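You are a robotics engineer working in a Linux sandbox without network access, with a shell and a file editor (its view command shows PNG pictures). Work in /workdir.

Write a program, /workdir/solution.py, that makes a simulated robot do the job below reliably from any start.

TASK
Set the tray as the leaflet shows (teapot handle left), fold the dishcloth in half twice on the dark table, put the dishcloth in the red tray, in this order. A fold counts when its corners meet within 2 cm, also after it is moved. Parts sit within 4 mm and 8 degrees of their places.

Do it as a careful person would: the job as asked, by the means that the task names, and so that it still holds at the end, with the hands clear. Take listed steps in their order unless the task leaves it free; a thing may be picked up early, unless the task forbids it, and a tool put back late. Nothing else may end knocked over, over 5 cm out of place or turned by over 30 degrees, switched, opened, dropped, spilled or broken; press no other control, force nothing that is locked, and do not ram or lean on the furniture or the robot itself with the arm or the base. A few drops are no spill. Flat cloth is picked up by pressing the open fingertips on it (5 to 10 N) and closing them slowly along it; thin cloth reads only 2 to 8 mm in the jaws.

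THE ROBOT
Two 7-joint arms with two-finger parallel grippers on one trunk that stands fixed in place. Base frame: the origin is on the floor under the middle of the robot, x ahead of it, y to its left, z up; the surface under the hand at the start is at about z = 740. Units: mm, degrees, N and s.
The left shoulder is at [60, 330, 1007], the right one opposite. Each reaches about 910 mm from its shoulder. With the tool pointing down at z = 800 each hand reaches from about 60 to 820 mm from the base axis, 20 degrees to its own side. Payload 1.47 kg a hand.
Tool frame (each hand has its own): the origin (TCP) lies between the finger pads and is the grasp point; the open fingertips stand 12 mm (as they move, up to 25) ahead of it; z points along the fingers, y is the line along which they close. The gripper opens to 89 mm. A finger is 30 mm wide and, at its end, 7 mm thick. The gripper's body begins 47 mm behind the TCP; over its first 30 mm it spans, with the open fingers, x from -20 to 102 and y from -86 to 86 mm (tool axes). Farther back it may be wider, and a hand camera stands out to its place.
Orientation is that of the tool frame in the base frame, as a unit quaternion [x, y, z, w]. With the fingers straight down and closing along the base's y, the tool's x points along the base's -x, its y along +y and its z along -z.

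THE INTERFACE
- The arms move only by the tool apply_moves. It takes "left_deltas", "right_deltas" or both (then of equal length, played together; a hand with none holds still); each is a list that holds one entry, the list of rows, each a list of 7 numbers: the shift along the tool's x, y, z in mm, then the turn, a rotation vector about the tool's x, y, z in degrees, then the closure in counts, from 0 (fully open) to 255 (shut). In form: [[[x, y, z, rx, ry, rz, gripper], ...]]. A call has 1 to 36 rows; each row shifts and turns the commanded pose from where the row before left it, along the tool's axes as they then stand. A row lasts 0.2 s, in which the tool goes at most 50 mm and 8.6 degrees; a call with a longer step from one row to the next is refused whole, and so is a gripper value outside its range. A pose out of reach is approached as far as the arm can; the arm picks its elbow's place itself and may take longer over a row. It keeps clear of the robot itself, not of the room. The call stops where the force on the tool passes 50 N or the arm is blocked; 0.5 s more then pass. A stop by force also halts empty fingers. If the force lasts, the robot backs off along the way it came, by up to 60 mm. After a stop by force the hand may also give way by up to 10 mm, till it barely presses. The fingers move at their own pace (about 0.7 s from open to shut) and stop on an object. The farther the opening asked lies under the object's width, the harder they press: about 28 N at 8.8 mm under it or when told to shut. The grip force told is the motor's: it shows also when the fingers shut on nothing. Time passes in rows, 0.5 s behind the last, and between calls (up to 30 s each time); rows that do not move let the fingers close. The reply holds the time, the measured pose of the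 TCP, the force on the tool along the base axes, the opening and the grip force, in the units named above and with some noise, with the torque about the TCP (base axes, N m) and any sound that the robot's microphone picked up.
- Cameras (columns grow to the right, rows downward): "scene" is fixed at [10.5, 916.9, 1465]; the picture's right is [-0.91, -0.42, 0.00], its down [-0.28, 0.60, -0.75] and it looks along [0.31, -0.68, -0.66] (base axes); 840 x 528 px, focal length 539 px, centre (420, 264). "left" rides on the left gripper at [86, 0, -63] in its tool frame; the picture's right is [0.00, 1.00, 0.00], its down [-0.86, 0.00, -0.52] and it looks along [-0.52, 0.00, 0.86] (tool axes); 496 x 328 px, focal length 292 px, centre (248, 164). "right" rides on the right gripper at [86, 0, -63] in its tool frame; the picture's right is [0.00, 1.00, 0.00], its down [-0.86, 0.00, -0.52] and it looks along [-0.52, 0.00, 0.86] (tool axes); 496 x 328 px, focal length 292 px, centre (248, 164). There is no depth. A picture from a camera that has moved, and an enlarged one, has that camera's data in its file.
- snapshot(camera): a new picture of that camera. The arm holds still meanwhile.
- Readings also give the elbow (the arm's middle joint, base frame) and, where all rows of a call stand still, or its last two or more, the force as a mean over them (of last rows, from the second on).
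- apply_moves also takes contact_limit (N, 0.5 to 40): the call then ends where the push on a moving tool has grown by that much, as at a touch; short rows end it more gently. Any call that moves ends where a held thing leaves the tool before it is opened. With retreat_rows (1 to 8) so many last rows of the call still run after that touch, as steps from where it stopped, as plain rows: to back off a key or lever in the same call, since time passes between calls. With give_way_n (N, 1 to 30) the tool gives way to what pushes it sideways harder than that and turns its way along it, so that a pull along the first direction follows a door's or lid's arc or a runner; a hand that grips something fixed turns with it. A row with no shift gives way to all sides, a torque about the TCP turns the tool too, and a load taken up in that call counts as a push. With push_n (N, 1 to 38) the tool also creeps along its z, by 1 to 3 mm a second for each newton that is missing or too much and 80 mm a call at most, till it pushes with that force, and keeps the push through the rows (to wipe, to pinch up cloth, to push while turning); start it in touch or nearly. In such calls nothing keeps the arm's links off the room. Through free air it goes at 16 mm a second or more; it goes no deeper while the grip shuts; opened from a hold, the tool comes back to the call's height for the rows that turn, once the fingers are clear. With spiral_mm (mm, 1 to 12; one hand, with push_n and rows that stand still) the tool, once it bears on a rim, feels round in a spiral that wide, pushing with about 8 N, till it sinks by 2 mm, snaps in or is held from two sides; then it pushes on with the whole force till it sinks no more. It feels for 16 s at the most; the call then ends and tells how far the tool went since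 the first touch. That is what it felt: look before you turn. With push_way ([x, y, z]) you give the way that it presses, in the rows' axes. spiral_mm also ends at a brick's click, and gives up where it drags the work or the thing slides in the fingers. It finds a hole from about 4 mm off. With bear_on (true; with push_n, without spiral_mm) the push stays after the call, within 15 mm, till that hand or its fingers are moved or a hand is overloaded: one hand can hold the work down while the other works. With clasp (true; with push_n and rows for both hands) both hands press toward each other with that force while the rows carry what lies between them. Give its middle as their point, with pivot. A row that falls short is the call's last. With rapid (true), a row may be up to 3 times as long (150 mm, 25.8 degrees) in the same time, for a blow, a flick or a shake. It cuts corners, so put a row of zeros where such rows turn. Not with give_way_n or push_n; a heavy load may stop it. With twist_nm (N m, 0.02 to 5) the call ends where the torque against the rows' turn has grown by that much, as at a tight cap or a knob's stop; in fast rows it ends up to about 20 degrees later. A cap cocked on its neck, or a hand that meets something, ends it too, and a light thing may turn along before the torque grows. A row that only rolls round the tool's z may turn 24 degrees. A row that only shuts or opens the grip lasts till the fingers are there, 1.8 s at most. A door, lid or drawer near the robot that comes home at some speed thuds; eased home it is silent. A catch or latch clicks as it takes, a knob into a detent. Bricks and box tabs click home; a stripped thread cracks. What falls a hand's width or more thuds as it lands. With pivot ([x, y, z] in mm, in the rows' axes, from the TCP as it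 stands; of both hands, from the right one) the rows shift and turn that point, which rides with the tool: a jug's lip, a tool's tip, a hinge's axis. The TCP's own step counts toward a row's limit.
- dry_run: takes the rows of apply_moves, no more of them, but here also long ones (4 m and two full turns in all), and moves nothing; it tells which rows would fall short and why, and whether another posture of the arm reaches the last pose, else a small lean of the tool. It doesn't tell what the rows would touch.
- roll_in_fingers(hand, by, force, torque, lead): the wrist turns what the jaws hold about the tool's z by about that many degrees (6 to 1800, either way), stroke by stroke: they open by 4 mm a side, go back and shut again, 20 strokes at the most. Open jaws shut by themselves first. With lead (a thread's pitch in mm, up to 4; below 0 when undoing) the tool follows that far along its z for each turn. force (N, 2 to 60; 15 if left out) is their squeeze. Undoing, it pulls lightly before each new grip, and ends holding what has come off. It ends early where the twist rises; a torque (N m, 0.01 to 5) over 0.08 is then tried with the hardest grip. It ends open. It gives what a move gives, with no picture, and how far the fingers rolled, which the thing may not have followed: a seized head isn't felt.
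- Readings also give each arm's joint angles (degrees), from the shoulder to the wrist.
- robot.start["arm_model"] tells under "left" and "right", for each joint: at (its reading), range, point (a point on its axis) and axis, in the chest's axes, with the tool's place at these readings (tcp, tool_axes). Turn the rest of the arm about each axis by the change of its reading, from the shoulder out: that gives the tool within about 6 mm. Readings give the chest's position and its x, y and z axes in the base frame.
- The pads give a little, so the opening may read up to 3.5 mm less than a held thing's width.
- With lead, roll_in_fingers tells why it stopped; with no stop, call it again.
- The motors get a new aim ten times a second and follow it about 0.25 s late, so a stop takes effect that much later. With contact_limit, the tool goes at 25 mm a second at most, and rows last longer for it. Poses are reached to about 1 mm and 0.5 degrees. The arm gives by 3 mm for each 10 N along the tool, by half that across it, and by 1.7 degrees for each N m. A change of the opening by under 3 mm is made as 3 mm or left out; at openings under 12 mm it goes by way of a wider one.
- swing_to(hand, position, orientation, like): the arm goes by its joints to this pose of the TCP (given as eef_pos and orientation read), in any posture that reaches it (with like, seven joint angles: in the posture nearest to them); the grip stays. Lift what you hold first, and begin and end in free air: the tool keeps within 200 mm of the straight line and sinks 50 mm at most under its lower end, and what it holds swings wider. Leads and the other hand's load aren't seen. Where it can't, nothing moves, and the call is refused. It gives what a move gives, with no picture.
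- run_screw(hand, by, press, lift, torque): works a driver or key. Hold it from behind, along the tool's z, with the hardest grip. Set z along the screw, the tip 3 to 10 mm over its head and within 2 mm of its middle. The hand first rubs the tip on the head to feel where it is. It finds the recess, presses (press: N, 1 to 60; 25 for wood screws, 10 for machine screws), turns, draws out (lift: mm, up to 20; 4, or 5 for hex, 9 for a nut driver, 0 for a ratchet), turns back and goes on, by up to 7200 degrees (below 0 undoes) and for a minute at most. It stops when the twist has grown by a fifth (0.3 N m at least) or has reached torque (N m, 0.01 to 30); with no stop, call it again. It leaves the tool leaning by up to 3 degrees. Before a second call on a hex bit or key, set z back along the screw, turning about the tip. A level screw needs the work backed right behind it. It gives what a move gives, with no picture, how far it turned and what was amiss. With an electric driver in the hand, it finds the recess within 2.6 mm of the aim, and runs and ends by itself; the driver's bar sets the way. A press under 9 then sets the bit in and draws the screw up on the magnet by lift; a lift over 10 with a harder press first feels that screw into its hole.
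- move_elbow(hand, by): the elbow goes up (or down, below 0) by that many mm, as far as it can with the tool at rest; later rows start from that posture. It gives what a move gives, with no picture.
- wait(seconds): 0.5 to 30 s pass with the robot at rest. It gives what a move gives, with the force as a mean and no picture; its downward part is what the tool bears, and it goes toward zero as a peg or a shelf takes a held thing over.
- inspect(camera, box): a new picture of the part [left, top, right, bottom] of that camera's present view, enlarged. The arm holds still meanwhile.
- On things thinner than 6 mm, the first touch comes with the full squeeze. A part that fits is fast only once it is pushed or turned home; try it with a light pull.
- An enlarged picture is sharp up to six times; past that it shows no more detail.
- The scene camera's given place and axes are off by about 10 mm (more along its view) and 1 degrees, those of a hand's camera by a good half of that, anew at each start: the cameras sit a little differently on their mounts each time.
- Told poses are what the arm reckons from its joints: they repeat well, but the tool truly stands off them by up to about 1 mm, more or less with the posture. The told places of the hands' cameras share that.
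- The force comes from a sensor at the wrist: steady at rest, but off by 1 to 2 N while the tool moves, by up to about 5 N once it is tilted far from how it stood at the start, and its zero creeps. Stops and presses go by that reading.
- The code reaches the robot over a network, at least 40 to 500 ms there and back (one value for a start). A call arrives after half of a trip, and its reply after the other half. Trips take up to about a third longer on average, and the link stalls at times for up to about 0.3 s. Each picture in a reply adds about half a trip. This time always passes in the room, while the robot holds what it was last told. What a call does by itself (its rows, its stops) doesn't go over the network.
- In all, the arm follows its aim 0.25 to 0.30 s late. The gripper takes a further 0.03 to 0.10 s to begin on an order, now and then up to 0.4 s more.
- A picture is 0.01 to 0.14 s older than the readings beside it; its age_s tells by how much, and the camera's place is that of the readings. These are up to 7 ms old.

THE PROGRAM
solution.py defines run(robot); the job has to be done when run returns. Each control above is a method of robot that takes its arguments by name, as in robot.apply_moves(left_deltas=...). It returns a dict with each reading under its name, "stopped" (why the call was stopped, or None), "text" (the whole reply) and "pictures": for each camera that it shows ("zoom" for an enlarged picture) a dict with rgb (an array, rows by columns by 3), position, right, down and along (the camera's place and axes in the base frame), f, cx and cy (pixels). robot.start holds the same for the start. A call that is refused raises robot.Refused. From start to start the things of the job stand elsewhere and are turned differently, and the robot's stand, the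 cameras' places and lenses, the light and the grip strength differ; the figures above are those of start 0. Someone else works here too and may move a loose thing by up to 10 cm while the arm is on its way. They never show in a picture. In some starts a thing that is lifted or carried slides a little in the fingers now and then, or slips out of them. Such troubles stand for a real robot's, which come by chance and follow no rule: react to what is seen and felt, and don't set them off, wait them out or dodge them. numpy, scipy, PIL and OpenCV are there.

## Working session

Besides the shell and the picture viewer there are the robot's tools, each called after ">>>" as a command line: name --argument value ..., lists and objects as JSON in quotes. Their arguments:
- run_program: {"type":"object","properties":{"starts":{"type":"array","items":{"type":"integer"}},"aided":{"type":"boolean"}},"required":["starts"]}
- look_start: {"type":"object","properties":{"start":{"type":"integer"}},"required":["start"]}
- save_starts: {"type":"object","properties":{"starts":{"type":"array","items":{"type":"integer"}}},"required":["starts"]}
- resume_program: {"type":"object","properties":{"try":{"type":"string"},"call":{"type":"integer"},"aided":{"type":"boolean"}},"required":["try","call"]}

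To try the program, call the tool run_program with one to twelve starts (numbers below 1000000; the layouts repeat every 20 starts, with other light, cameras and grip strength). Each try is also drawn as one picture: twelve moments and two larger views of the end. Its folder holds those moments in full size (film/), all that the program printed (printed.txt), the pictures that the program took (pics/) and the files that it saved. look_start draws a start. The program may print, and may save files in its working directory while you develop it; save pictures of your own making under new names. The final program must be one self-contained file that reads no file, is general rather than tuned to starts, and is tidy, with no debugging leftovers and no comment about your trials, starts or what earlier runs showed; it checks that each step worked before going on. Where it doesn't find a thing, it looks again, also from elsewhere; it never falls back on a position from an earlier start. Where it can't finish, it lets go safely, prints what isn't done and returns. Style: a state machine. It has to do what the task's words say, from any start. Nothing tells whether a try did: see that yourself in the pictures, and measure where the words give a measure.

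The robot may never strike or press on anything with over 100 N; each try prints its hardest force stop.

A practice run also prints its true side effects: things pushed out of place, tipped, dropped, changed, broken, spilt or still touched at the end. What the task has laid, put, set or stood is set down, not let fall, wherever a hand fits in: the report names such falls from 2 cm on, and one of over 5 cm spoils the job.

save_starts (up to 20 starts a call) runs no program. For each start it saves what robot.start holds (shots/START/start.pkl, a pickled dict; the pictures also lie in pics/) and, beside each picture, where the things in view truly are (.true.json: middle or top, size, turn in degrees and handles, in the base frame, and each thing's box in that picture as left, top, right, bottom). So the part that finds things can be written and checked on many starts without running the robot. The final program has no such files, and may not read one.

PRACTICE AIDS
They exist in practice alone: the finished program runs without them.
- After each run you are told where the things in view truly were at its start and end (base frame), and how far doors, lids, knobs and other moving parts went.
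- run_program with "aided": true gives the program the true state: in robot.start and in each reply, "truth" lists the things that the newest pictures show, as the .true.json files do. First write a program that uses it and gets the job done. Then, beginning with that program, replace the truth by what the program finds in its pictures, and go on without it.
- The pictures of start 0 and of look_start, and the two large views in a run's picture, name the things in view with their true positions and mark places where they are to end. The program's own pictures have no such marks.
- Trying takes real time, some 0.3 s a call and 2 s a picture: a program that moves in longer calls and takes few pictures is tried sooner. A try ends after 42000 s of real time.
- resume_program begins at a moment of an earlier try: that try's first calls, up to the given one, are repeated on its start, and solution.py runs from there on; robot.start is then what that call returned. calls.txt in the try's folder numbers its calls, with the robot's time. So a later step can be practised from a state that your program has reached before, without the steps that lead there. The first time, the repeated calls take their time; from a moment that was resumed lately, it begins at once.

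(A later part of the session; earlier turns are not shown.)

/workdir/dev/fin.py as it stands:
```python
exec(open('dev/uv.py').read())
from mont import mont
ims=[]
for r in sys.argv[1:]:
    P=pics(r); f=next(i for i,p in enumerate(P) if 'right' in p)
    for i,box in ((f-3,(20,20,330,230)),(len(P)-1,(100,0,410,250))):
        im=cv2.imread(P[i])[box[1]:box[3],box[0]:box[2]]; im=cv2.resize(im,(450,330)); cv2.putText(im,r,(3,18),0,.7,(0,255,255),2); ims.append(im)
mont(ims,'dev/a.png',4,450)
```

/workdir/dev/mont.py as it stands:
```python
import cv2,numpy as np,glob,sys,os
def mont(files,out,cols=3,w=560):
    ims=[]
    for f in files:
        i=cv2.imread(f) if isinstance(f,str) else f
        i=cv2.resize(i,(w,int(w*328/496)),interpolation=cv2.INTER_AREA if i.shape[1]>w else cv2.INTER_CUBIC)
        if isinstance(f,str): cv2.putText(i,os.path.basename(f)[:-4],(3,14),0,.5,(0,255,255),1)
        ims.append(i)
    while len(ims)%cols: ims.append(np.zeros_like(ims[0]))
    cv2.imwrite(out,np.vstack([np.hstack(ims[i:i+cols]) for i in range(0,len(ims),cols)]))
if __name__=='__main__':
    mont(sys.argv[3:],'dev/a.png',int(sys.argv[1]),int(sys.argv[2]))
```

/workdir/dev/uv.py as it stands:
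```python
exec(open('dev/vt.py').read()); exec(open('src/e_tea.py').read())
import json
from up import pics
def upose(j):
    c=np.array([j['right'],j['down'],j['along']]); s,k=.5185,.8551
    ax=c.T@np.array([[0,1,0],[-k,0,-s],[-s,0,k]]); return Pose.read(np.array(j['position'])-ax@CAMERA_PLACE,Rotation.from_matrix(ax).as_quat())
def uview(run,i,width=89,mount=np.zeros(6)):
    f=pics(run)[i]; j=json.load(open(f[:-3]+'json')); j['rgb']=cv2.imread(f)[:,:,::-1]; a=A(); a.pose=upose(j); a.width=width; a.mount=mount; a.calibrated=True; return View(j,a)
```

>>> run_program --starts '[1402,1403,1404,1405,1406,1409,1410,1411,1412,1415,1416,1417]'

```text
start 1402: the program ran to its end; ended at 642 s after 333 calls; force stops 0; side effects: none; picture: runs/226_start1402/film.png
truly, at the start (base frame, mm): clay teapot middle [375.0, 211.0, 772.0], turned -2.0 degrees; tea strainer middle [344.0, 62.0, 758.0], turned 84.0 degrees; teapot lid middle [353.0, -33.0, 756.0], turned 116.0 degrees; green tea caddy middle [441.0, 55.0, 775.0], turned 96.0 degrees; caddy lid middle [507.0, -53.0, 750.0], turned 87.0 degrees; tasting cup middle [590.0, 319.0, 765.0], turned 133.0 degrees; tasting cup middle [591.0, 432.0, 765.0], turned -9.0 degrees; tasting cup middle [502.0, 367.0, 765.0], turned 27.0 degrees; tasting cup middle [339.0, 375.0, 765.0], turned -117.0 degrees; dishcloth middle [491.0, -248.0, 741.0], its own corners [[317.0, -104.0, 741.0], [314.0, -377.0, 741.0], [657.0, -386.0, 741.0], [660.0, -112.0, 742.0]], 100% lying open; dark table top [630.0, -100.0, 740.0], turned -90.0 degrees; towel basket top [500.0, -500.0, 745.0], turned -90.0 degrees; bamboo tea tray middle [585.0, 125.0, 748.0], turned -90.0 degrees; tea tray leaflet middle [826.0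, 163.0, 873.0], turned -94.0 degrees; red tray middle [500.0, -500.0, 755.0], turned -90.0 degrees
truly, at the end (base frame, mm): clay teapot middle [631.0, 172.0, 780.0], turned 180.0 degrees; teapot lid middle [619.0, 145.0, 823.0], turned -174.0 degrees; green tea caddy middle [626.0, 37.0, 783.0], turned 96.0 degrees; caddy lid middle [626.0, 37.0, 814.0], turned 138.0 degrees; tasting cup middle [533.0, 29.0, 773.0], turned 102.0 degrees; tasting cup middle [533.0, 158.0, 773.0], turned -70.0 degrees; tasting cup middle [532.0, 94.0, 773.0], turned -72.0 degrees; tasting cup middle [532.0, 221.0, 773.0], turned -37.0 degrees; dishcloth middle [494.0, -500.0, 749.0], its own corners [[400.0, -443.0, 748.0], [411.0, -441.0, 750.0], [411.0, -451.0, 752.0], [411.0, -446.0, 746.0]], 27% lying open; dark table top [630.0, -100.0, 740.0], turned -90.0 degrees; towel basket top [500.0, -500.0, 745.0], turned -90.0 degrees; red tray middle [500.0, -500.0, 755.0], turned -90.0 degrees; red end cap middle [500.0, 685.0, 753.0], turned 90.0 degrees; orange offer flag middle [580.0, 700.0, 773.0], turned -90.0 degrees; red end cap middle [500.0, 740.0, 753.0], turned 90.0 degrees; bamboo tea tray middle [585.0, 125.0, 748.0], turned -90.0 degrees
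grip: the teapot does not stand where it was sought
Done.

start 1403: the program ran to its end; ended at 619 s after 319 calls; force stops 0; side effects: none; picture: runs/226_start1403/film.png
truly, at the start (base frame, mm): clay teapot middle [342.0, 243.0, 772.0], turned 0.0 degrees; tea strainer middle [280.0, 109.0, 758.0], turned 87.0 degrees; teapot lid middle [292.0, 17.0, 756.0], turned 76.0 degrees; green tea caddy middle [379.0, 102.0, 775.0], turned -90.0 degrees; caddy lid middle [397.0, 20.0, 750.0], turned 89.0 degrees; tasting cup middle [560.0, 429.0, 765.0], turned 93.0 degrees; tasting cup middle [354.0, 486.0, 765.0], turned -78.0 degrees; tasting cup middle [367.0, 405.0, 765.0], turned -51.0 degrees; tasting cup middle [637.0, 383.0, 765.0], turned -152.0 degrees; dishcloth middle [498.0, -189.0, 741.0], its own corners [[325.0, -43.0, 741.0], [320.0, -317.0, 741.0], [663.0, -329.0, 741.0], [668.0, -55.0, 742.0]], 100% lying open; dark table top [580.0, -50.0, 740.0], turned -90.0 degrees; towel basket top [450.0, -450.0, 745.0], turned -90.0 degrees; bamboo tea tray middle [535.0, 175.0, 748.0], turned -90.0 degrees; tea tray leaflet middle [799.0, 195.0, 873.0], turned -89.0 degrees; red tray middle [450.0, -450.0, 755.0], turned -90.0 degrees
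truly, at the end (base frame, mm): clay teapot middle [583.0, 221.0, 780.0], turned 178.0 degrees; tea strainer middle [569.0, 194.0, 796.0], turned 115.0 degrees; teapot lid middle [570.0, 195.0, 823.0], turned 155.0 degrees; green tea caddy middle [575.0, 87.0, 783.0], turned -91.0 degrees; caddy lid middle [575.0, 87.0, 814.0], turned 77.0 degrees; tasting cup middle [483.0, 208.0, 773.0], turned 32.0 degrees; tasting cup middle [482.0, 271.0, 773.0], turned -19.0 degrees; tasting cup middle [483.0, 144.0, 773.0], turned 148.0 degrees; tasting cup middle [483.0, 80.0, 773.0], turned 28.0 degrees; dishcloth middle [448.0, -453.0, 749.0], its own corners [[359.0, -385.0, 748.0], [366.0, -388.0, 751.0], [365.0, -402.0, 753.0], [370.0, -390.0, 746.0]], 29% lying open; dark table top [580.0, -50.0, 740.0], turned -90.0 degrees; towel basket top [450.0, -450.0, 745.0], turned -90.0 degrees; red tray middle [450.0, -450.0, 755.0], turned -90.0 degrees; bamboo tea tray middle [535.0, 175.0, 748.0], turned -90.0 degrees; red end cap middle [450.0, 735.0, 753.0], turned 90.0 degrees; orange offer flag middle [530.0, 750.0, 773.0], turned -90.0 degrees
Done.

start 1404: the program ran to its end; ended at 704 s after 370 calls; force stops 0; side effects: none; picture: runs/226_start1404/film.png
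truly, at the start (base frame, mm): clay teapot middle [306.0, 282.0, 772.0], turned 1.0 degrees; tea strainer middle [260.0, 161.0, 758.0], turned 88.0 degrees; teapot lid middle [259.0, 69.0, 756.0], turned 83.0 degrees; green tea caddy middle [342.0, 138.0, 775.0], turned 87.0 degrees; caddy lid middle [339.0, 51.0, 750.0], turned 96.0 degrees; tasting cup middle [383.0, 508.0, 765.0], turned -138.0 degrees; tasting cup middle [430.0, 422.0, 765.0], turned 107.0 degrees; tasting cup middle [284.0, 417.0, 765.0], turned 106.0 degrees; tasting cup middle [510.0, 487.0, 765.0], turned 70.0 degrees; dishcloth middle [372.0, -136.0, 741.0], its own corners [[195.0, 4.0, 741.0], [198.0, -269.0, 741.0], [541.0, -270.0, 741.0], [537.0, 3.0, 742.0]], 100% lying open; dark table top [530.0, 0.0, 740.0], turned -90.0 degrees; towel basket top [400.0, -400.0, 745.0], turned -90.0 degrees; bamboo tea tray middle [485.0, 225.0, 748.0], turned -90.0 degrees; tea tray leaflet middle [685.0, 293.0, 873.0], turned -90.0 degrees
truly, at the end (base frame, mm): clay teapot middle [531.0, 272.0, 780.0], turned 179.0 degrees; teapot lid middle [519.0, 245.0, 823.0], turned -138.0 degrees; green tea caddy middle [526.0, 137.0, 783.0], turned -19.0 degrees; caddy lid middle [526.0, 137.0, 814.0], turned 136.0 degrees; tasting cup middle [433.0, 321.0, 773.0], turned -78.0 degrees; tasting cup middle [433.0, 129.0, 773.0], turned 67.0 degrees; tasting cup middle [433.0, 194.0, 773.0], turned -23.0 degrees; tasting cup middle [433.0, 258.0, 773.0], turned 58.0 degrees; dishcloth middle [402.0, -401.0, 749.0], its own corners [[321.0, -329.0, 748.0], [327.0, -333.0, 753.0], [327.0, -342.0, 752.0], [330.0, -333.0, 746.0]], 27% lying open; dark table top [530.0, 0.0, 740.0], turned -90.0 degrees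; towel basket top [400.0, -400.0, 745.0], turned -90.0 degrees; red tray middle [400.0, -400.0, 755.0], turned -90.0 degrees; bamboo tea tray middle [485.0, 225.0, 748.0], turned -90.0 degrees; tea tray leaflet middle [685.0, 293.0, 873.0], turned -90.0 degrees
grip: the teapot lid does not stand where it was sought
Done.

start 1405: the program ran to its end; ended at 603 s after 342 calls; force stops 0; side effects: none; picture: runs/226_start1405/film.png
truly, at the start (base frame, mm): clay teapot middle [386.0, 216.0, 772.0], turned -7.0 degrees; tea strainer middle [338.0, 55.0, 758.0], turned 78.0 degrees; teapot lid middle [352.0, -30.0, 756.0], turned 93.0 degrees; green tea caddy middle [577.0, -61.0, 775.0], turned 97.0 degrees; caddy lid middle [438.0, 27.0, 750.0], turned 71.0 degrees; tasting cup middle [504.0, 313.0, 765.0], turned 44.0 degrees; tasting cup middle [345.0, 348.0, 765.0], turned 137.0 degrees; tasting cup middle [607.0, 304.0, 765.0], turned -170.0 degrees; tasting cup middle [635.0, 379.0, 765.0], turned -80.0 degrees; dishcloth middle [478.0, -239.0, 741.0], its own corners [[303.0, -96.0, 741.0], [302.0, -369.0, 741.0], [645.0, -376.0, 741.0], [646.0, -103.0, 742.0]], 100% lying open; dark table top [630.0, -100.0, 740.0], turned -90.0 degrees; towel basket top [500.0, -500.0, 745.0], turned -90.0 degrees; red tray middle [500.0, -500.0, 755.0], turned -90.0 degrees; bamboo tea tray middle [585.0, 125.0, 748.0], turned -90.0 degrees
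truly, at the end (base frame, mm): clay teapot middle [632.0, 171.0, 780.0], turned 177.0 degrees; teapot lid middle [620.0, 146.0, 823.0], turned 121.0 degrees; green tea caddy middle [626.0, 38.0, 783.0], turned 98.0 degrees; caddy lid middle [626.0, 38.0, 814.0], turned 71.0 degrees; tasting cup middle [533.0, 30.0, 773.0], turned 15.0 degrees; tasting cup middle [533.0, 221.0, 773.0], turned -133.0 degrees; tasting cup middle [533.0, 94.0, 773.0], turned 30.0 degrees; tasting cup middle [533.0, 158.0, 773.0], turned -144.0 degrees; dishcloth middle [498.0, -503.0, 749.0], its own corners [[411.0, -436.0, 748.0], [418.0, -437.0, 753.0], [417.0, -452.0, 752.0], [421.0, -442.0, 746.0]], 28% lying open; dark table top [630.0, -100.0, 740.0], turned -90.0 degrees; towel basket top [500.0, -500.0, 745.0], turned -90.0 degrees; red tray middle [500.0, -500.0, 755.0], turned -90.0 degrees; red end cap middle [500.0, 685.0, 753.0], turned 90.0 degrees; orange offer flag middle [580.0, 700.0, 773.0], turned -90.0 degrees; red end cap middle [500.0, 740.0, 753.0], turned 90.0 degrees; bamboo tea tray middle [585.0, 125.0, 748.0], turned -90.0 degrees
carry: a move did not get through (stopped in row 8 (left hand): the held thing left the tool; the commanded pose is now the measured one)
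Done.

start 1406: the program ran to its end; ended at 650 s after 353 calls; force stops 0; side effects: none; picture: runs/226_start1406/film.png
truly, at the start (base frame, mm): clay teapot middle [293.0, 293.0, 772.0], turned 0.0 degrees; tea strainer middle [292.0, 444.0, 758.0], turned -4.0 degrees; teapot lid middle [262.0, 75.0, 756.0], turned -103.0 degrees; green tea caddy middle [349.0, 152.0, 775.0], turned 77.0 degrees; caddy lid middle [274.0, 165.0, 750.0], turned 89.0 degrees; tasting cup middle [631.0, 499.0, 765.0], turned -167.0 degrees; tasting cup middle [472.0, 522.0, 765.0], turned 70.0 degrees; tasting cup middle [381.0, 528.0, 765.0], turned -154.0 degrees; tasting cup middle [420.0, 424.0, 765.0], turned 22.0 degrees; dishcloth middle [378.0, -126.0, 741.0], its own corners [[189.0, -3.0, 741.0], [217.0, -275.0, 741.0], [559.0, -244.0, 741.0], [530.0, 28.0, 742.0]], 100% lying open; dark table top [530.0, 0.0, 740.0], turned -90.0 degrees; towel basket top [400.0, -400.0, 745.0], turned -90.0 degrees; bamboo tea tray middle [485.0, 225.0, 748.0], turned -90.0 degrees; tea tray leaflet middle [701.0, 209.0, 873.0], turned -87.0 degrees; red tray middle [400.0, -400.0, 755.0], turned -90.0 degrees
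truly, at the end (base frame, mm): clay teapot middle [531.0, 272.0, 780.0], turned -180.0 degrees; teapot lid middle [519.0, 245.0, 823.0], turned -13.0 degrees; green tea caddy middle [526.0, 137.0, 783.0], turned 45.0 degrees; caddy lid middle [526.0, 137.0, 814.0], turned 108.0 degrees; tasting cup middle [432.0, 321.0, 773.0], turned 174.0 degrees; tasting cup middle [433.0, 193.0, 773.0], turned -50.0 degrees; tasting cup middle [433.0, 257.0, 773.0], turned -54.0 degrees; tasting cup middle [433.0, 129.0, 773.0], turned -19.0 degrees; dishcloth middle [401.0, -393.0, 750.0], its own corners [[319.0, -320.0, 748.0], [326.0, -319.0, 754.0], [324.0, -333.0, 753.0], [327.0, -327.0, 746.0]], 27% lying open; dark table top [530.0, 0.0, 740.0], turned -90.0 degrees; towel basket top [400.0, -400.0, 745.0], turned -90.0 degrees; red tray middle [400.0, -400.0, 755.0], turned -90.0 degrees; bamboo tea tray middle [485.0, 225.0, 748.0], turned -90.0 degrees; tea tray leaflet middle [701.0, 209.0, 873.0], turned -87.0 degrees
grip: the teapot does not stand where it was sought
Done.

start 1409: the program ran to its end; ended at 527 s after 293 calls; force stops 0; side effects: none; picture: runs/226_start1409/film.png
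truly, at the start (base frame, mm): clay teapot middle [340.0, 283.0, 772.0], turned -3.0 degrees; tea strainer middle [321.0, 150.0, 758.0], turned 110.0 degrees; teapot lid middle [314.0, 62.0, 756.0], turned 93.0 degrees; green tea caddy middle [405.0, 152.0, 775.0], turned 87.0 degrees; caddy lid middle [400.0, 66.0, 750.0], turned 94.0 degrees; tasting cup middle [390.0, 400.0, 765.0], turned 94.0 degrees; tasting cup middle [598.0, 442.0, 765.0], turned -101.0 degrees; tasting cup middle [514.0, 423.0, 765.0], turned -13.0 degrees; tasting cup middle [469.0, 545.0, 765.0], turned -31.0 degrees; dishcloth middle [436.0, -135.0, 741.0], its own corners [[254.0, 0.0, 741.0], [266.0, -273.0, 741.0], [609.0, -264.0, 741.0], [597.0, 9.0, 742.0]], 100% lying open; dark table top [580.0, 0.0, 740.0], turned -90.0 degrees; towel basket top [450.0, -400.0, 745.0], turned -90.0 degrees; bamboo tea tray middle [535.0, 225.0, 748.0], turned -90.0 degrees; tea tray leaflet middle [794.0, 179.0, 873.0], turned -96.0 degrees
truly, at the end (base frame, mm): clay teapot middle [582.0, 272.0, 780.0], turned 179.0 degrees; teapot lid middle [570.0, 246.0, 823.0], turned 173.0 degrees; tasting cup middle [483.0, 129.0, 773.0], turned 54.0 degrees; tasting cup middle [483.0, 257.0, 773.0], turned 19.0 degrees; tasting cup middle [483.0, 194.0, 773.0], turned -134.0 degrees; tasting cup middle [483.0, 321.0, 773.0], turned 29.0 degrees; dishcloth middle [449.0, -402.0, 749.0], its own corners [[365.0, -333.0, 748.0], [366.0, -337.0, 755.0], [371.0, -345.0, 754.0], [373.0, -338.0, 746.0]], 28% lying open; towel basket top [450.0, -400.0, 745.0], turned -90.0 degrees; red tray middle [450.0, -400.0, 755.0], turned -90.0 degrees; bamboo tea tray middle [535.0, 225.0, 748.0], turned -90.0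 degrees
Done.

start 1410: the program ran to its end; ended at 965 s after 473 calls; force stops 0; side effects: none; picture: runs/226_start1410/film.png
truly, at the start (base frame, mm): clay teapot middle [274.0, 381.0, 772.0], turned -10.0 degrees; tea strainer middle [232.0, 251.0, 758.0], turned 99.0 degrees; teapot lid middle [245.0, 170.0, 756.0], turned 87.0 degrees; green tea caddy middle [549.0, 506.0, 775.0], turned -78.0 degrees; caddy lid middle [341.0, 224.0, 750.0], turned 94.0 degrees; tasting cup middle [315.0, 514.0, 765.0], turned -79.0 degrees; tasting cup middle [650.0, 605.0, 765.0], turned -61.0 degrees; tasting cup middle [460.0, 543.0, 765.0], turned 46.0 degrees; tasting cup middle [345.0, 623.0, 765.0], turned 60.0 degrees; dishcloth middle [428.0, -33.0, 741.0], its own corners [[243.0, 97.0, 741.0], [261.0, -175.0, 741.0], [604.0, -158.0, 741.0], [586.0, 115.0, 742.0]], 100% lying open; dark table top [530.0, 100.0, 740.0], turned -90.0 degrees; towel basket top [400.0, -300.0, 745.0], turned -90.0 degrees; bamboo tea tray middle [485.0, 325.0, 748.0], turned -90.0 degrees; tea tray leaflet middle [721.0, 326.0, 873.0], turned -96.0 degrees; red tray middle [400.0, -300.0, 755.0], turned -90.0 degrees
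truly, at the end (base frame, mm): clay teapot middle [532.0, 371.0, 780.0], turned -180.0 degrees; teapot lid middle [520.0, 344.0, 823.0], turned 128.0 degrees; green tea caddy middle [558.0, 588.0, 775.0], turned 117.0 degrees; caddy lid middle [341.0, 224.0, 750.0], turned 94.0 degrees; tasting cup middle [315.0, 514.0, 765.0], turned -79.0 degrees; tasting cup middle [650.0, 605.0, 765.0], turned -61.0 degrees; tasting cup middle [447.0, 562.0, 765.0], turned 75.0 degrees; tasting cup middle [345.0, 623.0, 765.0], turned 60.0 degrees; dishcloth middle [428.0, -33.0, 741.0], its own corners [[243.0, 97.0, 741.0], [261.0, -175.0, 741.0], [604.0, -158.0, 741.0], [586.0, 115.0, 742.0]], 100% lying open; dark table top [530.0, 100.0, 740.0], turned -90.0 degrees; towel basket top [400.0, -300.0, 745.0], turned -90.0 degrees; bamboo tea tray middle [485.0, 325.0, 748.0], turned -90.0 degrees; red tray middle [400.0, -300.0, 755.0], turned -90.0 degrees; tea tray leaflet middle [722.0, 324.0, 873.0], turned -96.0 degrees
carry: a move did not get through (stopped in row 6 (left hand): the held thing left the tool; the commanded pose is now the measured one)
carry: a move did not get through (stopped in row 9 (left hand): the held thing left the tool; the commanded pose is now the measured one)
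take_tipped: there is no room or reach to stand the caddy up
take_tipped: there is no room or reach to stand the caddy up
take_tipped: there is no room or reach to stand the caddy up
take_tipped: there is no room or reach to stand the caddy up
take_tipped: there is no room or reach to stand the caddy up
park: the caddy had to be stood on a free spot
Not done: the caddy is not set; the caddy lid is not set; the cup is not set; the cup is not set; the cup is not set; the cup is not set; the first fold's corners do not meet; the second fold's corners do not meet; the dishcloth is not in the red tray.

start 1411: the program ran to its end; ended at 613 s after 343 calls; force stops 0; side effects: none; picture: runs/226_start1411/film.png
truly, at the start (base frame, mm): clay teapot middle [415.0, 356.0, 772.0], turned -3.0 degrees; tea strainer middle [331.0, 190.0, 758.0], turned 95.0 degrees; teapot lid middle [345.0, 109.0, 756.0], turned 84.0 degrees; green tea caddy middle [442.0, 223.0, 775.0], turned 100.0 degrees; caddy lid middle [576.0, 94.0, 750.0], turned 160.0 degrees; tasting cup middle [613.0, 477.0, 765.0], turned -10.0 degrees; tasting cup middle [518.0, 539.0, 765.0], turned 153.0 degrees; tasting cup middle [681.0, 586.0, 765.0], turned -40.0 degrees; tasting cup middle [411.0, 516.0, 765.0], turned 85.0 degrees; dishcloth middle [469.0, -89.0, 741.0], its own corners [[295.0, 56.0, 741.0], [292.0, -217.0, 741.0], [635.0, -228.0, 741.0], [638.0, 46.0, 742.0]], 100% lying open; dark table top [630.0, 50.0, 740.0], turned -90.0 degrees; towel basket top [500.0, -350.0, 745.0], turned -90.0 degrees; red tray middle [500.0, -350.0, 755.0], turned -90.0 degrees; bamboo tea tray middle [585.0, 275.0, 748.0], turned -90.0 degrees
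truly, at the end (base frame, mm): clay teapot middle [631.0, 321.0, 780.0], turned 179.0 degrees; teapot lid middle [620.0, 295.0, 823.0], turned -177.0 degrees; green tea caddy middle [625.0, 186.0, 783.0], turned 83.0 degrees; caddy lid middle [626.0, 186.0, 814.0], turned -133.0 degrees; tasting cup middle [533.0, 179.0, 773.0], turned -50.0 degrees; tasting cup middle [533.0, 243.0, 773.0], turned 19.0 degrees; tasting cup middle [532.0, 372.0, 773.0], turned 30.0 degrees; tasting cup middle [533.0, 307.0, 773.0], turned -176.0 degrees; dishcloth middle [498.0, -352.0, 750.0], its own corners [[410.0, -289.0, 748.0], [416.0, -287.0, 754.0], [418.0, -301.0, 754.0], [419.0, -292.0, 746.0]], 27% lying open; dark table top [630.0, 50.0, 740.0], turned -90.0 degrees; towel basket top [500.0, -350.0, 745.0], turned -90.0 degrees; red tray middle [500.0, -350.0, 755.0], turned -90.0 degrees; bamboo tea tray middle [585.0, 275.0, 748.0], turned -90.0 degrees
grip: the teapot lid does not stand where it was sought
take_stack: the fingers did not get all plies of the folded dishcloth
Done.

start 1412: the program ran to its end; ended at 612 s after 336 calls; force stops 0; side effects: none; picture: runs/226_start1412/film.png
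truly, at the start (base frame, mm): clay teapot middle [309.0, 374.0, 772.0], turned -1.0 degrees; tea strainer middle [246.0, 189.0, 758.0], turned 69.0 degrees; teapot lid middle [267.0, 101.0, 756.0], turned 89.0 degrees; green tea caddy middle [342.0, 191.0, 775.0], turned 100.0 degrees; caddy lid middle [350.0, 109.0, 750.0], turned 85.0 degrees; tasting cup middle [265.0, 505.0, 765.0], turned 41.0 degrees; tasting cup middle [435.0, 468.0, 765.0], turned 103.0 degrees; tasting cup middle [453.0, 573.0, 765.0], turned -117.0 degrees; tasting cup middle [639.0, 484.0, 765.0], turned 52.0 degrees; dishcloth middle [370.0, -79.0, 741.0], its own corners [[199.0, 69.0, 741.0], [191.0, -205.0, 741.0], [533.0, -221.0, 741.0], [541.0, 53.0, 742.0]], 100% lying open; dark table top [530.0, 50.0, 740.0], turned -90.0 degrees; towel basket top [400.0, -350.0, 745.0], turned -90.0 degrees; bamboo tea tray middle [485.0, 275.0, 748.0], turned -90.0 degrees; tea tray leaflet middle [752.0, 202.0, 873.0], turned -87.0 degrees; red tray middle [400.0, -350.0, 755.0], turned -90.0 degrees
truly, at the end (base frame, mm): clay teapot middle [531.0, 322.0, 780.0], turned -179.0 degrees; teapot lid middle [519.0, 295.0, 823.0], turned 178.0 degrees; green tea caddy middle [525.0, 187.0, 783.0], turned 91.0 degrees; caddy lid middle [525.0, 187.0, 814.0], turned 76.0 degrees; tasting cup middle [433.0, 243.0, 773.0], turned -100.0 degrees; tasting cup middle [433.0, 179.0, 773.0], turned 57.0 degrees; tasting cup middle [432.0, 307.0, 773.0], turned -18.0 degrees; tasting cup middle [432.0, 371.0, 773.0], turned 52.0 degrees; dishcloth middle [398.0, -356.0, 749.0], its own corners [[316.0, -285.0, 748.0], [314.0, -290.0, 753.0], [315.0, -303.0, 755.0], [325.0, -291.0, 746.0]], 28%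 lying open; dark table top [530.0, 50.0, 740.0], turned -90.0 degrees; towel basket top [400.0, -350.0, 745.0], turned -90.0 degrees; bamboo tea tray middle [485.0, 275.0, 748.0], turned -90.0 degrees; red tray middle [400.0, -350.0, 755.0], turned -90.0 degrees; tea tray leaflet middle [752.0, 202.0, 873.0], turned -87.0 degrees
Done.

start 1415: the program ran to its end; ended at 664 s after 320 calls; force stops 0; side effects: none; picture: runs/226_start1415/film.png
truly, at the start (base frame, mm): clay teapot middle [361.0, 380.0, 772.0], turned 1.0 degrees; tea strainer middle [326.0, 255.0, 758.0], turned 90.0 degrees; teapot lid middle [287.0, 166.0, 756.0], turned 92.0 degrees; green tea caddy middle [312.0, 520.0, 775.0], turned 139.0 degrees; caddy lid middle [401.0, 169.0, 750.0], turned 104.0 degrees; tasting cup middle [462.0, 614.0, 765.0], turned -47.0 degrees; tasting cup middle [621.0, 515.0, 765.0], turned 72.0 degrees; tasting cup middle [396.0, 517.0, 765.0], turned 165.0 degrees; tasting cup middle [562.0, 623.0, 765.0], turned 100.0 degrees; dishcloth middle [487.0, -36.0, 741.0], its own corners [[323.0, 120.0, 741.0], [302.0, -153.0, 741.0], [644.0, -184.0, 741.0], [664.0, 89.0, 742.0]], 100% lying open; dark table top [580.0, 100.0, 740.0], turned -90.0 degrees; towel basket top [450.0, -300.0, 745.0], turned -90.0 degrees; bamboo tea tray middle [535.0, 325.0, 748.0], turned -90.0 degrees; red tray middle [450.0, -300.0, 755.0], turned -90.0 degrees
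truly, at the end (base frame, mm): clay teapot middle [581.0, 373.0, 780.0], turned -179.0 degrees; teapot lid middle [571.0, 346.0, 823.0], turned 132.0 degrees; green tea caddy middle [575.0, 237.0, 783.0], turned 59.0 degrees; caddy lid middle [576.0, 237.0, 814.0], turned 103.0 degrees; tasting cup middle [483.0, 357.0, 773.0], turned 43.0 degrees; tasting cup middle [483.0, 293.0, 773.0], turned -126.0 degrees; tasting cup middle [483.0, 229.0, 773.0], turned 125.0 degrees; tasting cup middle [483.0, 421.0, 773.0], turned 163.0 degrees; dishcloth middle [448.0, -299.0, 749.0], its own corners [[363.0, -230.0, 748.0], [373.0, -232.0, 751.0], [369.0, -246.0, 753.0], [373.0, -234.0, 746.0]], 27% lying open; dark table top [580.0, 100.0, 740.0], turned -90.0 degrees; towel basket top [450.0, -300.0, 745.0], turned -90.0 degrees; bamboo tea tray middle [535.0, 325.0, 748.0], turned -90.0 degrees; red tray middle [450.0, -300.0, 755.0], turned -90.0 degrees; tea tray leaflet middle [782.0, 251.0, 873.0], turned -87.0 degrees
Done.

start 1416: the program ran to its end; ended at 559 s after 305 calls; force stops 0; side effects: none; picture: runs/226_start1416/film.png
truly, at the start (base frame, mm): clay teapot middle [411.0, 280.0, 772.0], turned -1.0 degrees; tea strainer middle [344.0, 159.0, 758.0], turned 100.0 degrees; teapot lid middle [352.0, 78.0, 756.0], turned 87.0 degrees; green tea caddy middle [447.0, 143.0, 775.0], turned 93.0 degrees; caddy lid middle [433.0, 55.0, 750.0], turned 81.0 degrees; tasting cup middle [353.0, 433.0, 765.0], turned 66.0 degrees; tasting cup middle [582.0, 520.0, 765.0], turned -10.0 degrees; tasting cup middle [582.0, 414.0, 765.0], turned -98.0 degrees; tasting cup middle [445.0, 468.0, 765.0], turned -119.0 degrees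; dishcloth middle [528.0, -133.0, 741.0], its own corners [[346.0, 1.0, 741.0], [359.0, -272.0, 741.0], [702.0, -261.0, 741.0], [689.0, 12.0, 742.0]], 100% lying open; dark table top [630.0, 0.0, 740.0], turned -90.0 degrees; bamboo tea tray middle [585.0, 225.0, 748.0], turned -90.0 degrees; red tray middle [500.0, -400.0, 755.0], turned -90.0 degrees
truly, at the end (base frame, mm): clay teapot middle [632.0, 271.0, 780.0], turned 179.0 degrees; teapot lid middle [620.0, 244.0, 823.0], turned -173.0 degrees; tasting cup middle [533.0, 258.0, 773.0], turned -3.0 degrees; tasting cup middle [533.0, 321.0, 773.0], turned 61.0 degrees; tasting cup middle [533.0, 129.0, 773.0], turned -128.0 degrees; tasting cup middle [532.0, 193.0, 773.0], turned 121.0 degrees; dishcloth middle [502.0, -401.0, 749.0], its own corners [[418.0, -329.0, 748.0], [421.0, -332.0, 752.0], [424.0, -339.0, 753.0], [428.0, -335.0, 746.0]], 27% lying open; dark table top [630.0, 0.0, 740.0], turned -90.0 degrees; towel basket top [500.0, -400.0, 745.0], turned -90.0 degrees; red tray middle [500.0, -400.0, 755.0], turned -90.0 degrees; bamboo tea tray middle [585.0, 225.0, 748.0], turned -90.0 degrees
Done.

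start 1417: the program ran to its end; ended at 659 s after 353 calls; force stops 0; side effects: none; picture: runs/226_start1417/film.png
truly, at the start (base frame, mm): clay teapot middle [320.0, 373.0, 772.0], turned 178.0 degrees; tea strainer middle [251.0, 240.0, 758.0], turned 31.0 degrees; teapot lid middle [259.0, 61.0, 756.0], turned 88.0 degrees; green tea caddy middle [299.0, 145.0, 775.0], turned 61.0 degrees; caddy lid middle [342.0, 68.0, 750.0], turned 90.0 degrees; tasting cup middle [366.0, 506.0, 765.0], turned -35.0 degrees; tasting cup middle [478.0, 514.0, 765.0], turned -155.0 degrees; tasting cup middle [459.0, 422.0, 765.0], turned -156.0 degrees; tasting cup middle [706.0, 375.0, 765.0], turned 77.0 degrees; dishcloth middle [437.0, -129.0, 741.0], its own corners [[260.0, 13.0, 741.0], [261.0, -261.0, 741.0], [605.0, -265.0, 741.0], [603.0, 9.0, 742.0]], 100% lying open; dark table top [530.0, 0.0, 740.0], turned -90.0 degrees; towel basket top [400.0, -400.0, 745.0], turned -90.0 degrees; bamboo tea tray middle [485.0, 225.0, 748.0], turned -90.0 degrees; tea tray leaflet middle [718.0, 90.0, 873.0], turned -96.0 degrees; red tray middle [400.0, -400.0, 755.0], turned -90.0 degrees
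truly, at the end (base frame, mm): clay teapot middle [532.0, 272.0, 780.0], turned -180.0 degrees; tea strainer middle [518.0, 246.0, 796.0], turned -70.0 degrees; teapot lid middle [519.0, 246.0, 823.0], turned 91.0 degrees; green tea caddy middle [526.0, 137.0, 783.0], turned 62.0 degrees; caddy lid middle [526.0, 136.0, 814.0], turned 103.0 degrees; tasting cup middle [433.0, 193.0, 773.0], turned -165.0 degrees; tasting cup middle [433.0, 257.0, 773.0], turned 135.0 degrees; tasting cup middle [433.0, 129.0, 773.0], turned 165.0 degrees; tasting cup middle [434.0, 321.0, 773.0], turned 77.0 degrees; dishcloth middle [401.0, -401.0, 749.0], its own corners [[314.0, -333.0, 748.0], [324.0, -333.0, 752.0], [322.0, -345.0, 752.0], [326.0, -338.0, 746.0]], 28% lying open; dark table top [530.0, 0.0, 740.0], turned -90.0 degrees; towel basket top [400.0, -400.0, 745.0], turned -90.0 degrees; red tray middle [400.0, -400.0, 755.0], turned -90.0 degrees; bamboo tea tray middle [485.0, 225.0, 748.0], turned -90.0 degrees
grip: the teapot lid does not stand where it was sought
Done.
```

```bash
cd /workdir && md5sum solution.py && wc -l solution.py && python3 dev/fin.py 226_1409 226_1416; ls; ls -d */226* 226* 2>/dev/null | head -20
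```

```text
1375534d9358e13eda4f17e8c5e4ba4b  solution.py
2128 solution.py
dev
pics
runs
shots
solution.py
src
src_v101
src_v132
src_v145
src_v164
src_v165
src_v175
src_v183
src_v226
src_v92
start0
runs/226_start1402
runs/226_start1403
runs/226_start1404
runs/226_start1405
runs/226_start1406
runs/226_start1409
runs/226_start1410
runs/226_start1411
runs/226_start1412
runs/226_start1415
runs/226_start1416
runs/226_start1417
```

View /workdir/dev/a.png

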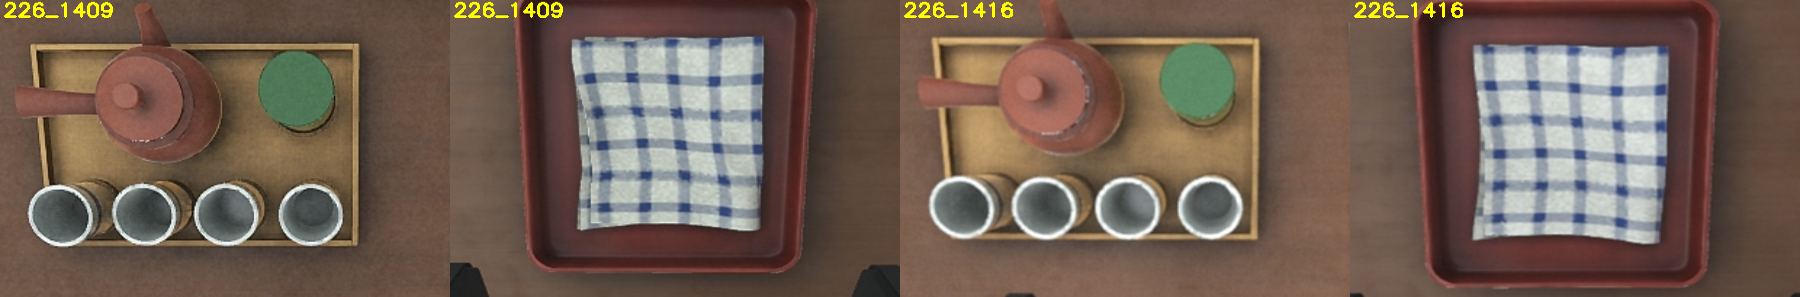

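```bash
cd /workdir && cat runs/226_start1410/printed.txt; ls runs/226_start1410/pics | grep png | wc -l; wc -l src/*; cat src/g_run.py; cat dev/up.py; cat dev/cn.sh
```

```text
carry: a move did not get through (stopped in row 6 (left hand): the held thing left the tool; the commanded pose is now the measured one)
carry: a move did not get through (stopped in row 9 (left hand): the held thing left the tool; the commanded pose is now the measured one)
take_tipped: there is no room or reach to stand the caddy up
take_tipped: there is no room or reach to stand the caddy up
take_tipped: there is no room or reach to stand the caddy up
take_tipped: there is no room or reach to stand the caddy up
take_tipped: there is no room or reach to stand the caddy up
park: the caddy had to be stood on a free spot
Not done: the caddy is not set; the caddy lid is not set; the cup is not set; the cup is not set; the cup is not set; the cup is not set; the first fold's corners do not meet; the second fold's corners do not meet; the dishcloth is not in the red tray.
195
   363 src/a_core.py
   202 src/b_things.py
   290 src/c_sight.py
   362 src/d_cloth.py
   523 src/e_tea.py
   358 src/f_fold.py
    30 src/g_run.py
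  2128 total


# ---------------------------------------------------------------- the job

PATIENCE = 6    # how many troubles in a row are met before the job is given up


def run(robot):
    """Runs the states one after the other. After a trouble the hands let go, look again and go on from there."""
    rig, table = Rig(robot), Table()
    cloth = ClothFolding(rig, table, then=None)
    tea = TraySetting(rig, table, then=cloth.check_leaflet)
    state, troubles = tea.find_tray, Counter()
    rig.rest()
    while state:
        job = state.__self__
        try:
            state = state()
        except (Trouble, robot.Refused, ValueError, IndexError) as trouble:
            print(f'{state.__name__}: {trouble}')
            stage = job, len(job.left_undone())
            troubles[stage] += 1
            if troubles[stage] > PATIENCE:
                with suppress(Trouble, robot.Refused):
                    job.let_go()
                break
            state = getattr(trouble, 'remedy', None) or job.recover
    rig.rest()
    undone = tea.left_undone() + cloth.left_undone()
    print('Not done: ' + '; '.join(undone) + '.' if undone else 'Done.')
import sys,glob,cv2,json,numpy as np; sys.path.insert(0,'dev')
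from mont import mont
def pics(run): return [p for p in sorted(glob.glob("runs/"+run.replace("_","_start")+"/pics/*.png")) if "/000_" not in p]
if __name__=='__main__':
    P=pics(sys.argv[1]); ims=[]
    for i in eval(sys.argv[4]):
        im=cv2.imread(P[i]); cv2.putText(im,f"{i} {P[i].split('/')[-1][:-4]}",(3,18),0,.7,(0,255,255),2); ims.append(im)
    mont(ims,'dev/a.png',int(sys.argv[2]),int(sys.argv[3]))
grep snapshot /workdir/runs/$(echo $1 | sed s/_/_start/)/calls.txt | sed -n "$(($2+1))p"
```

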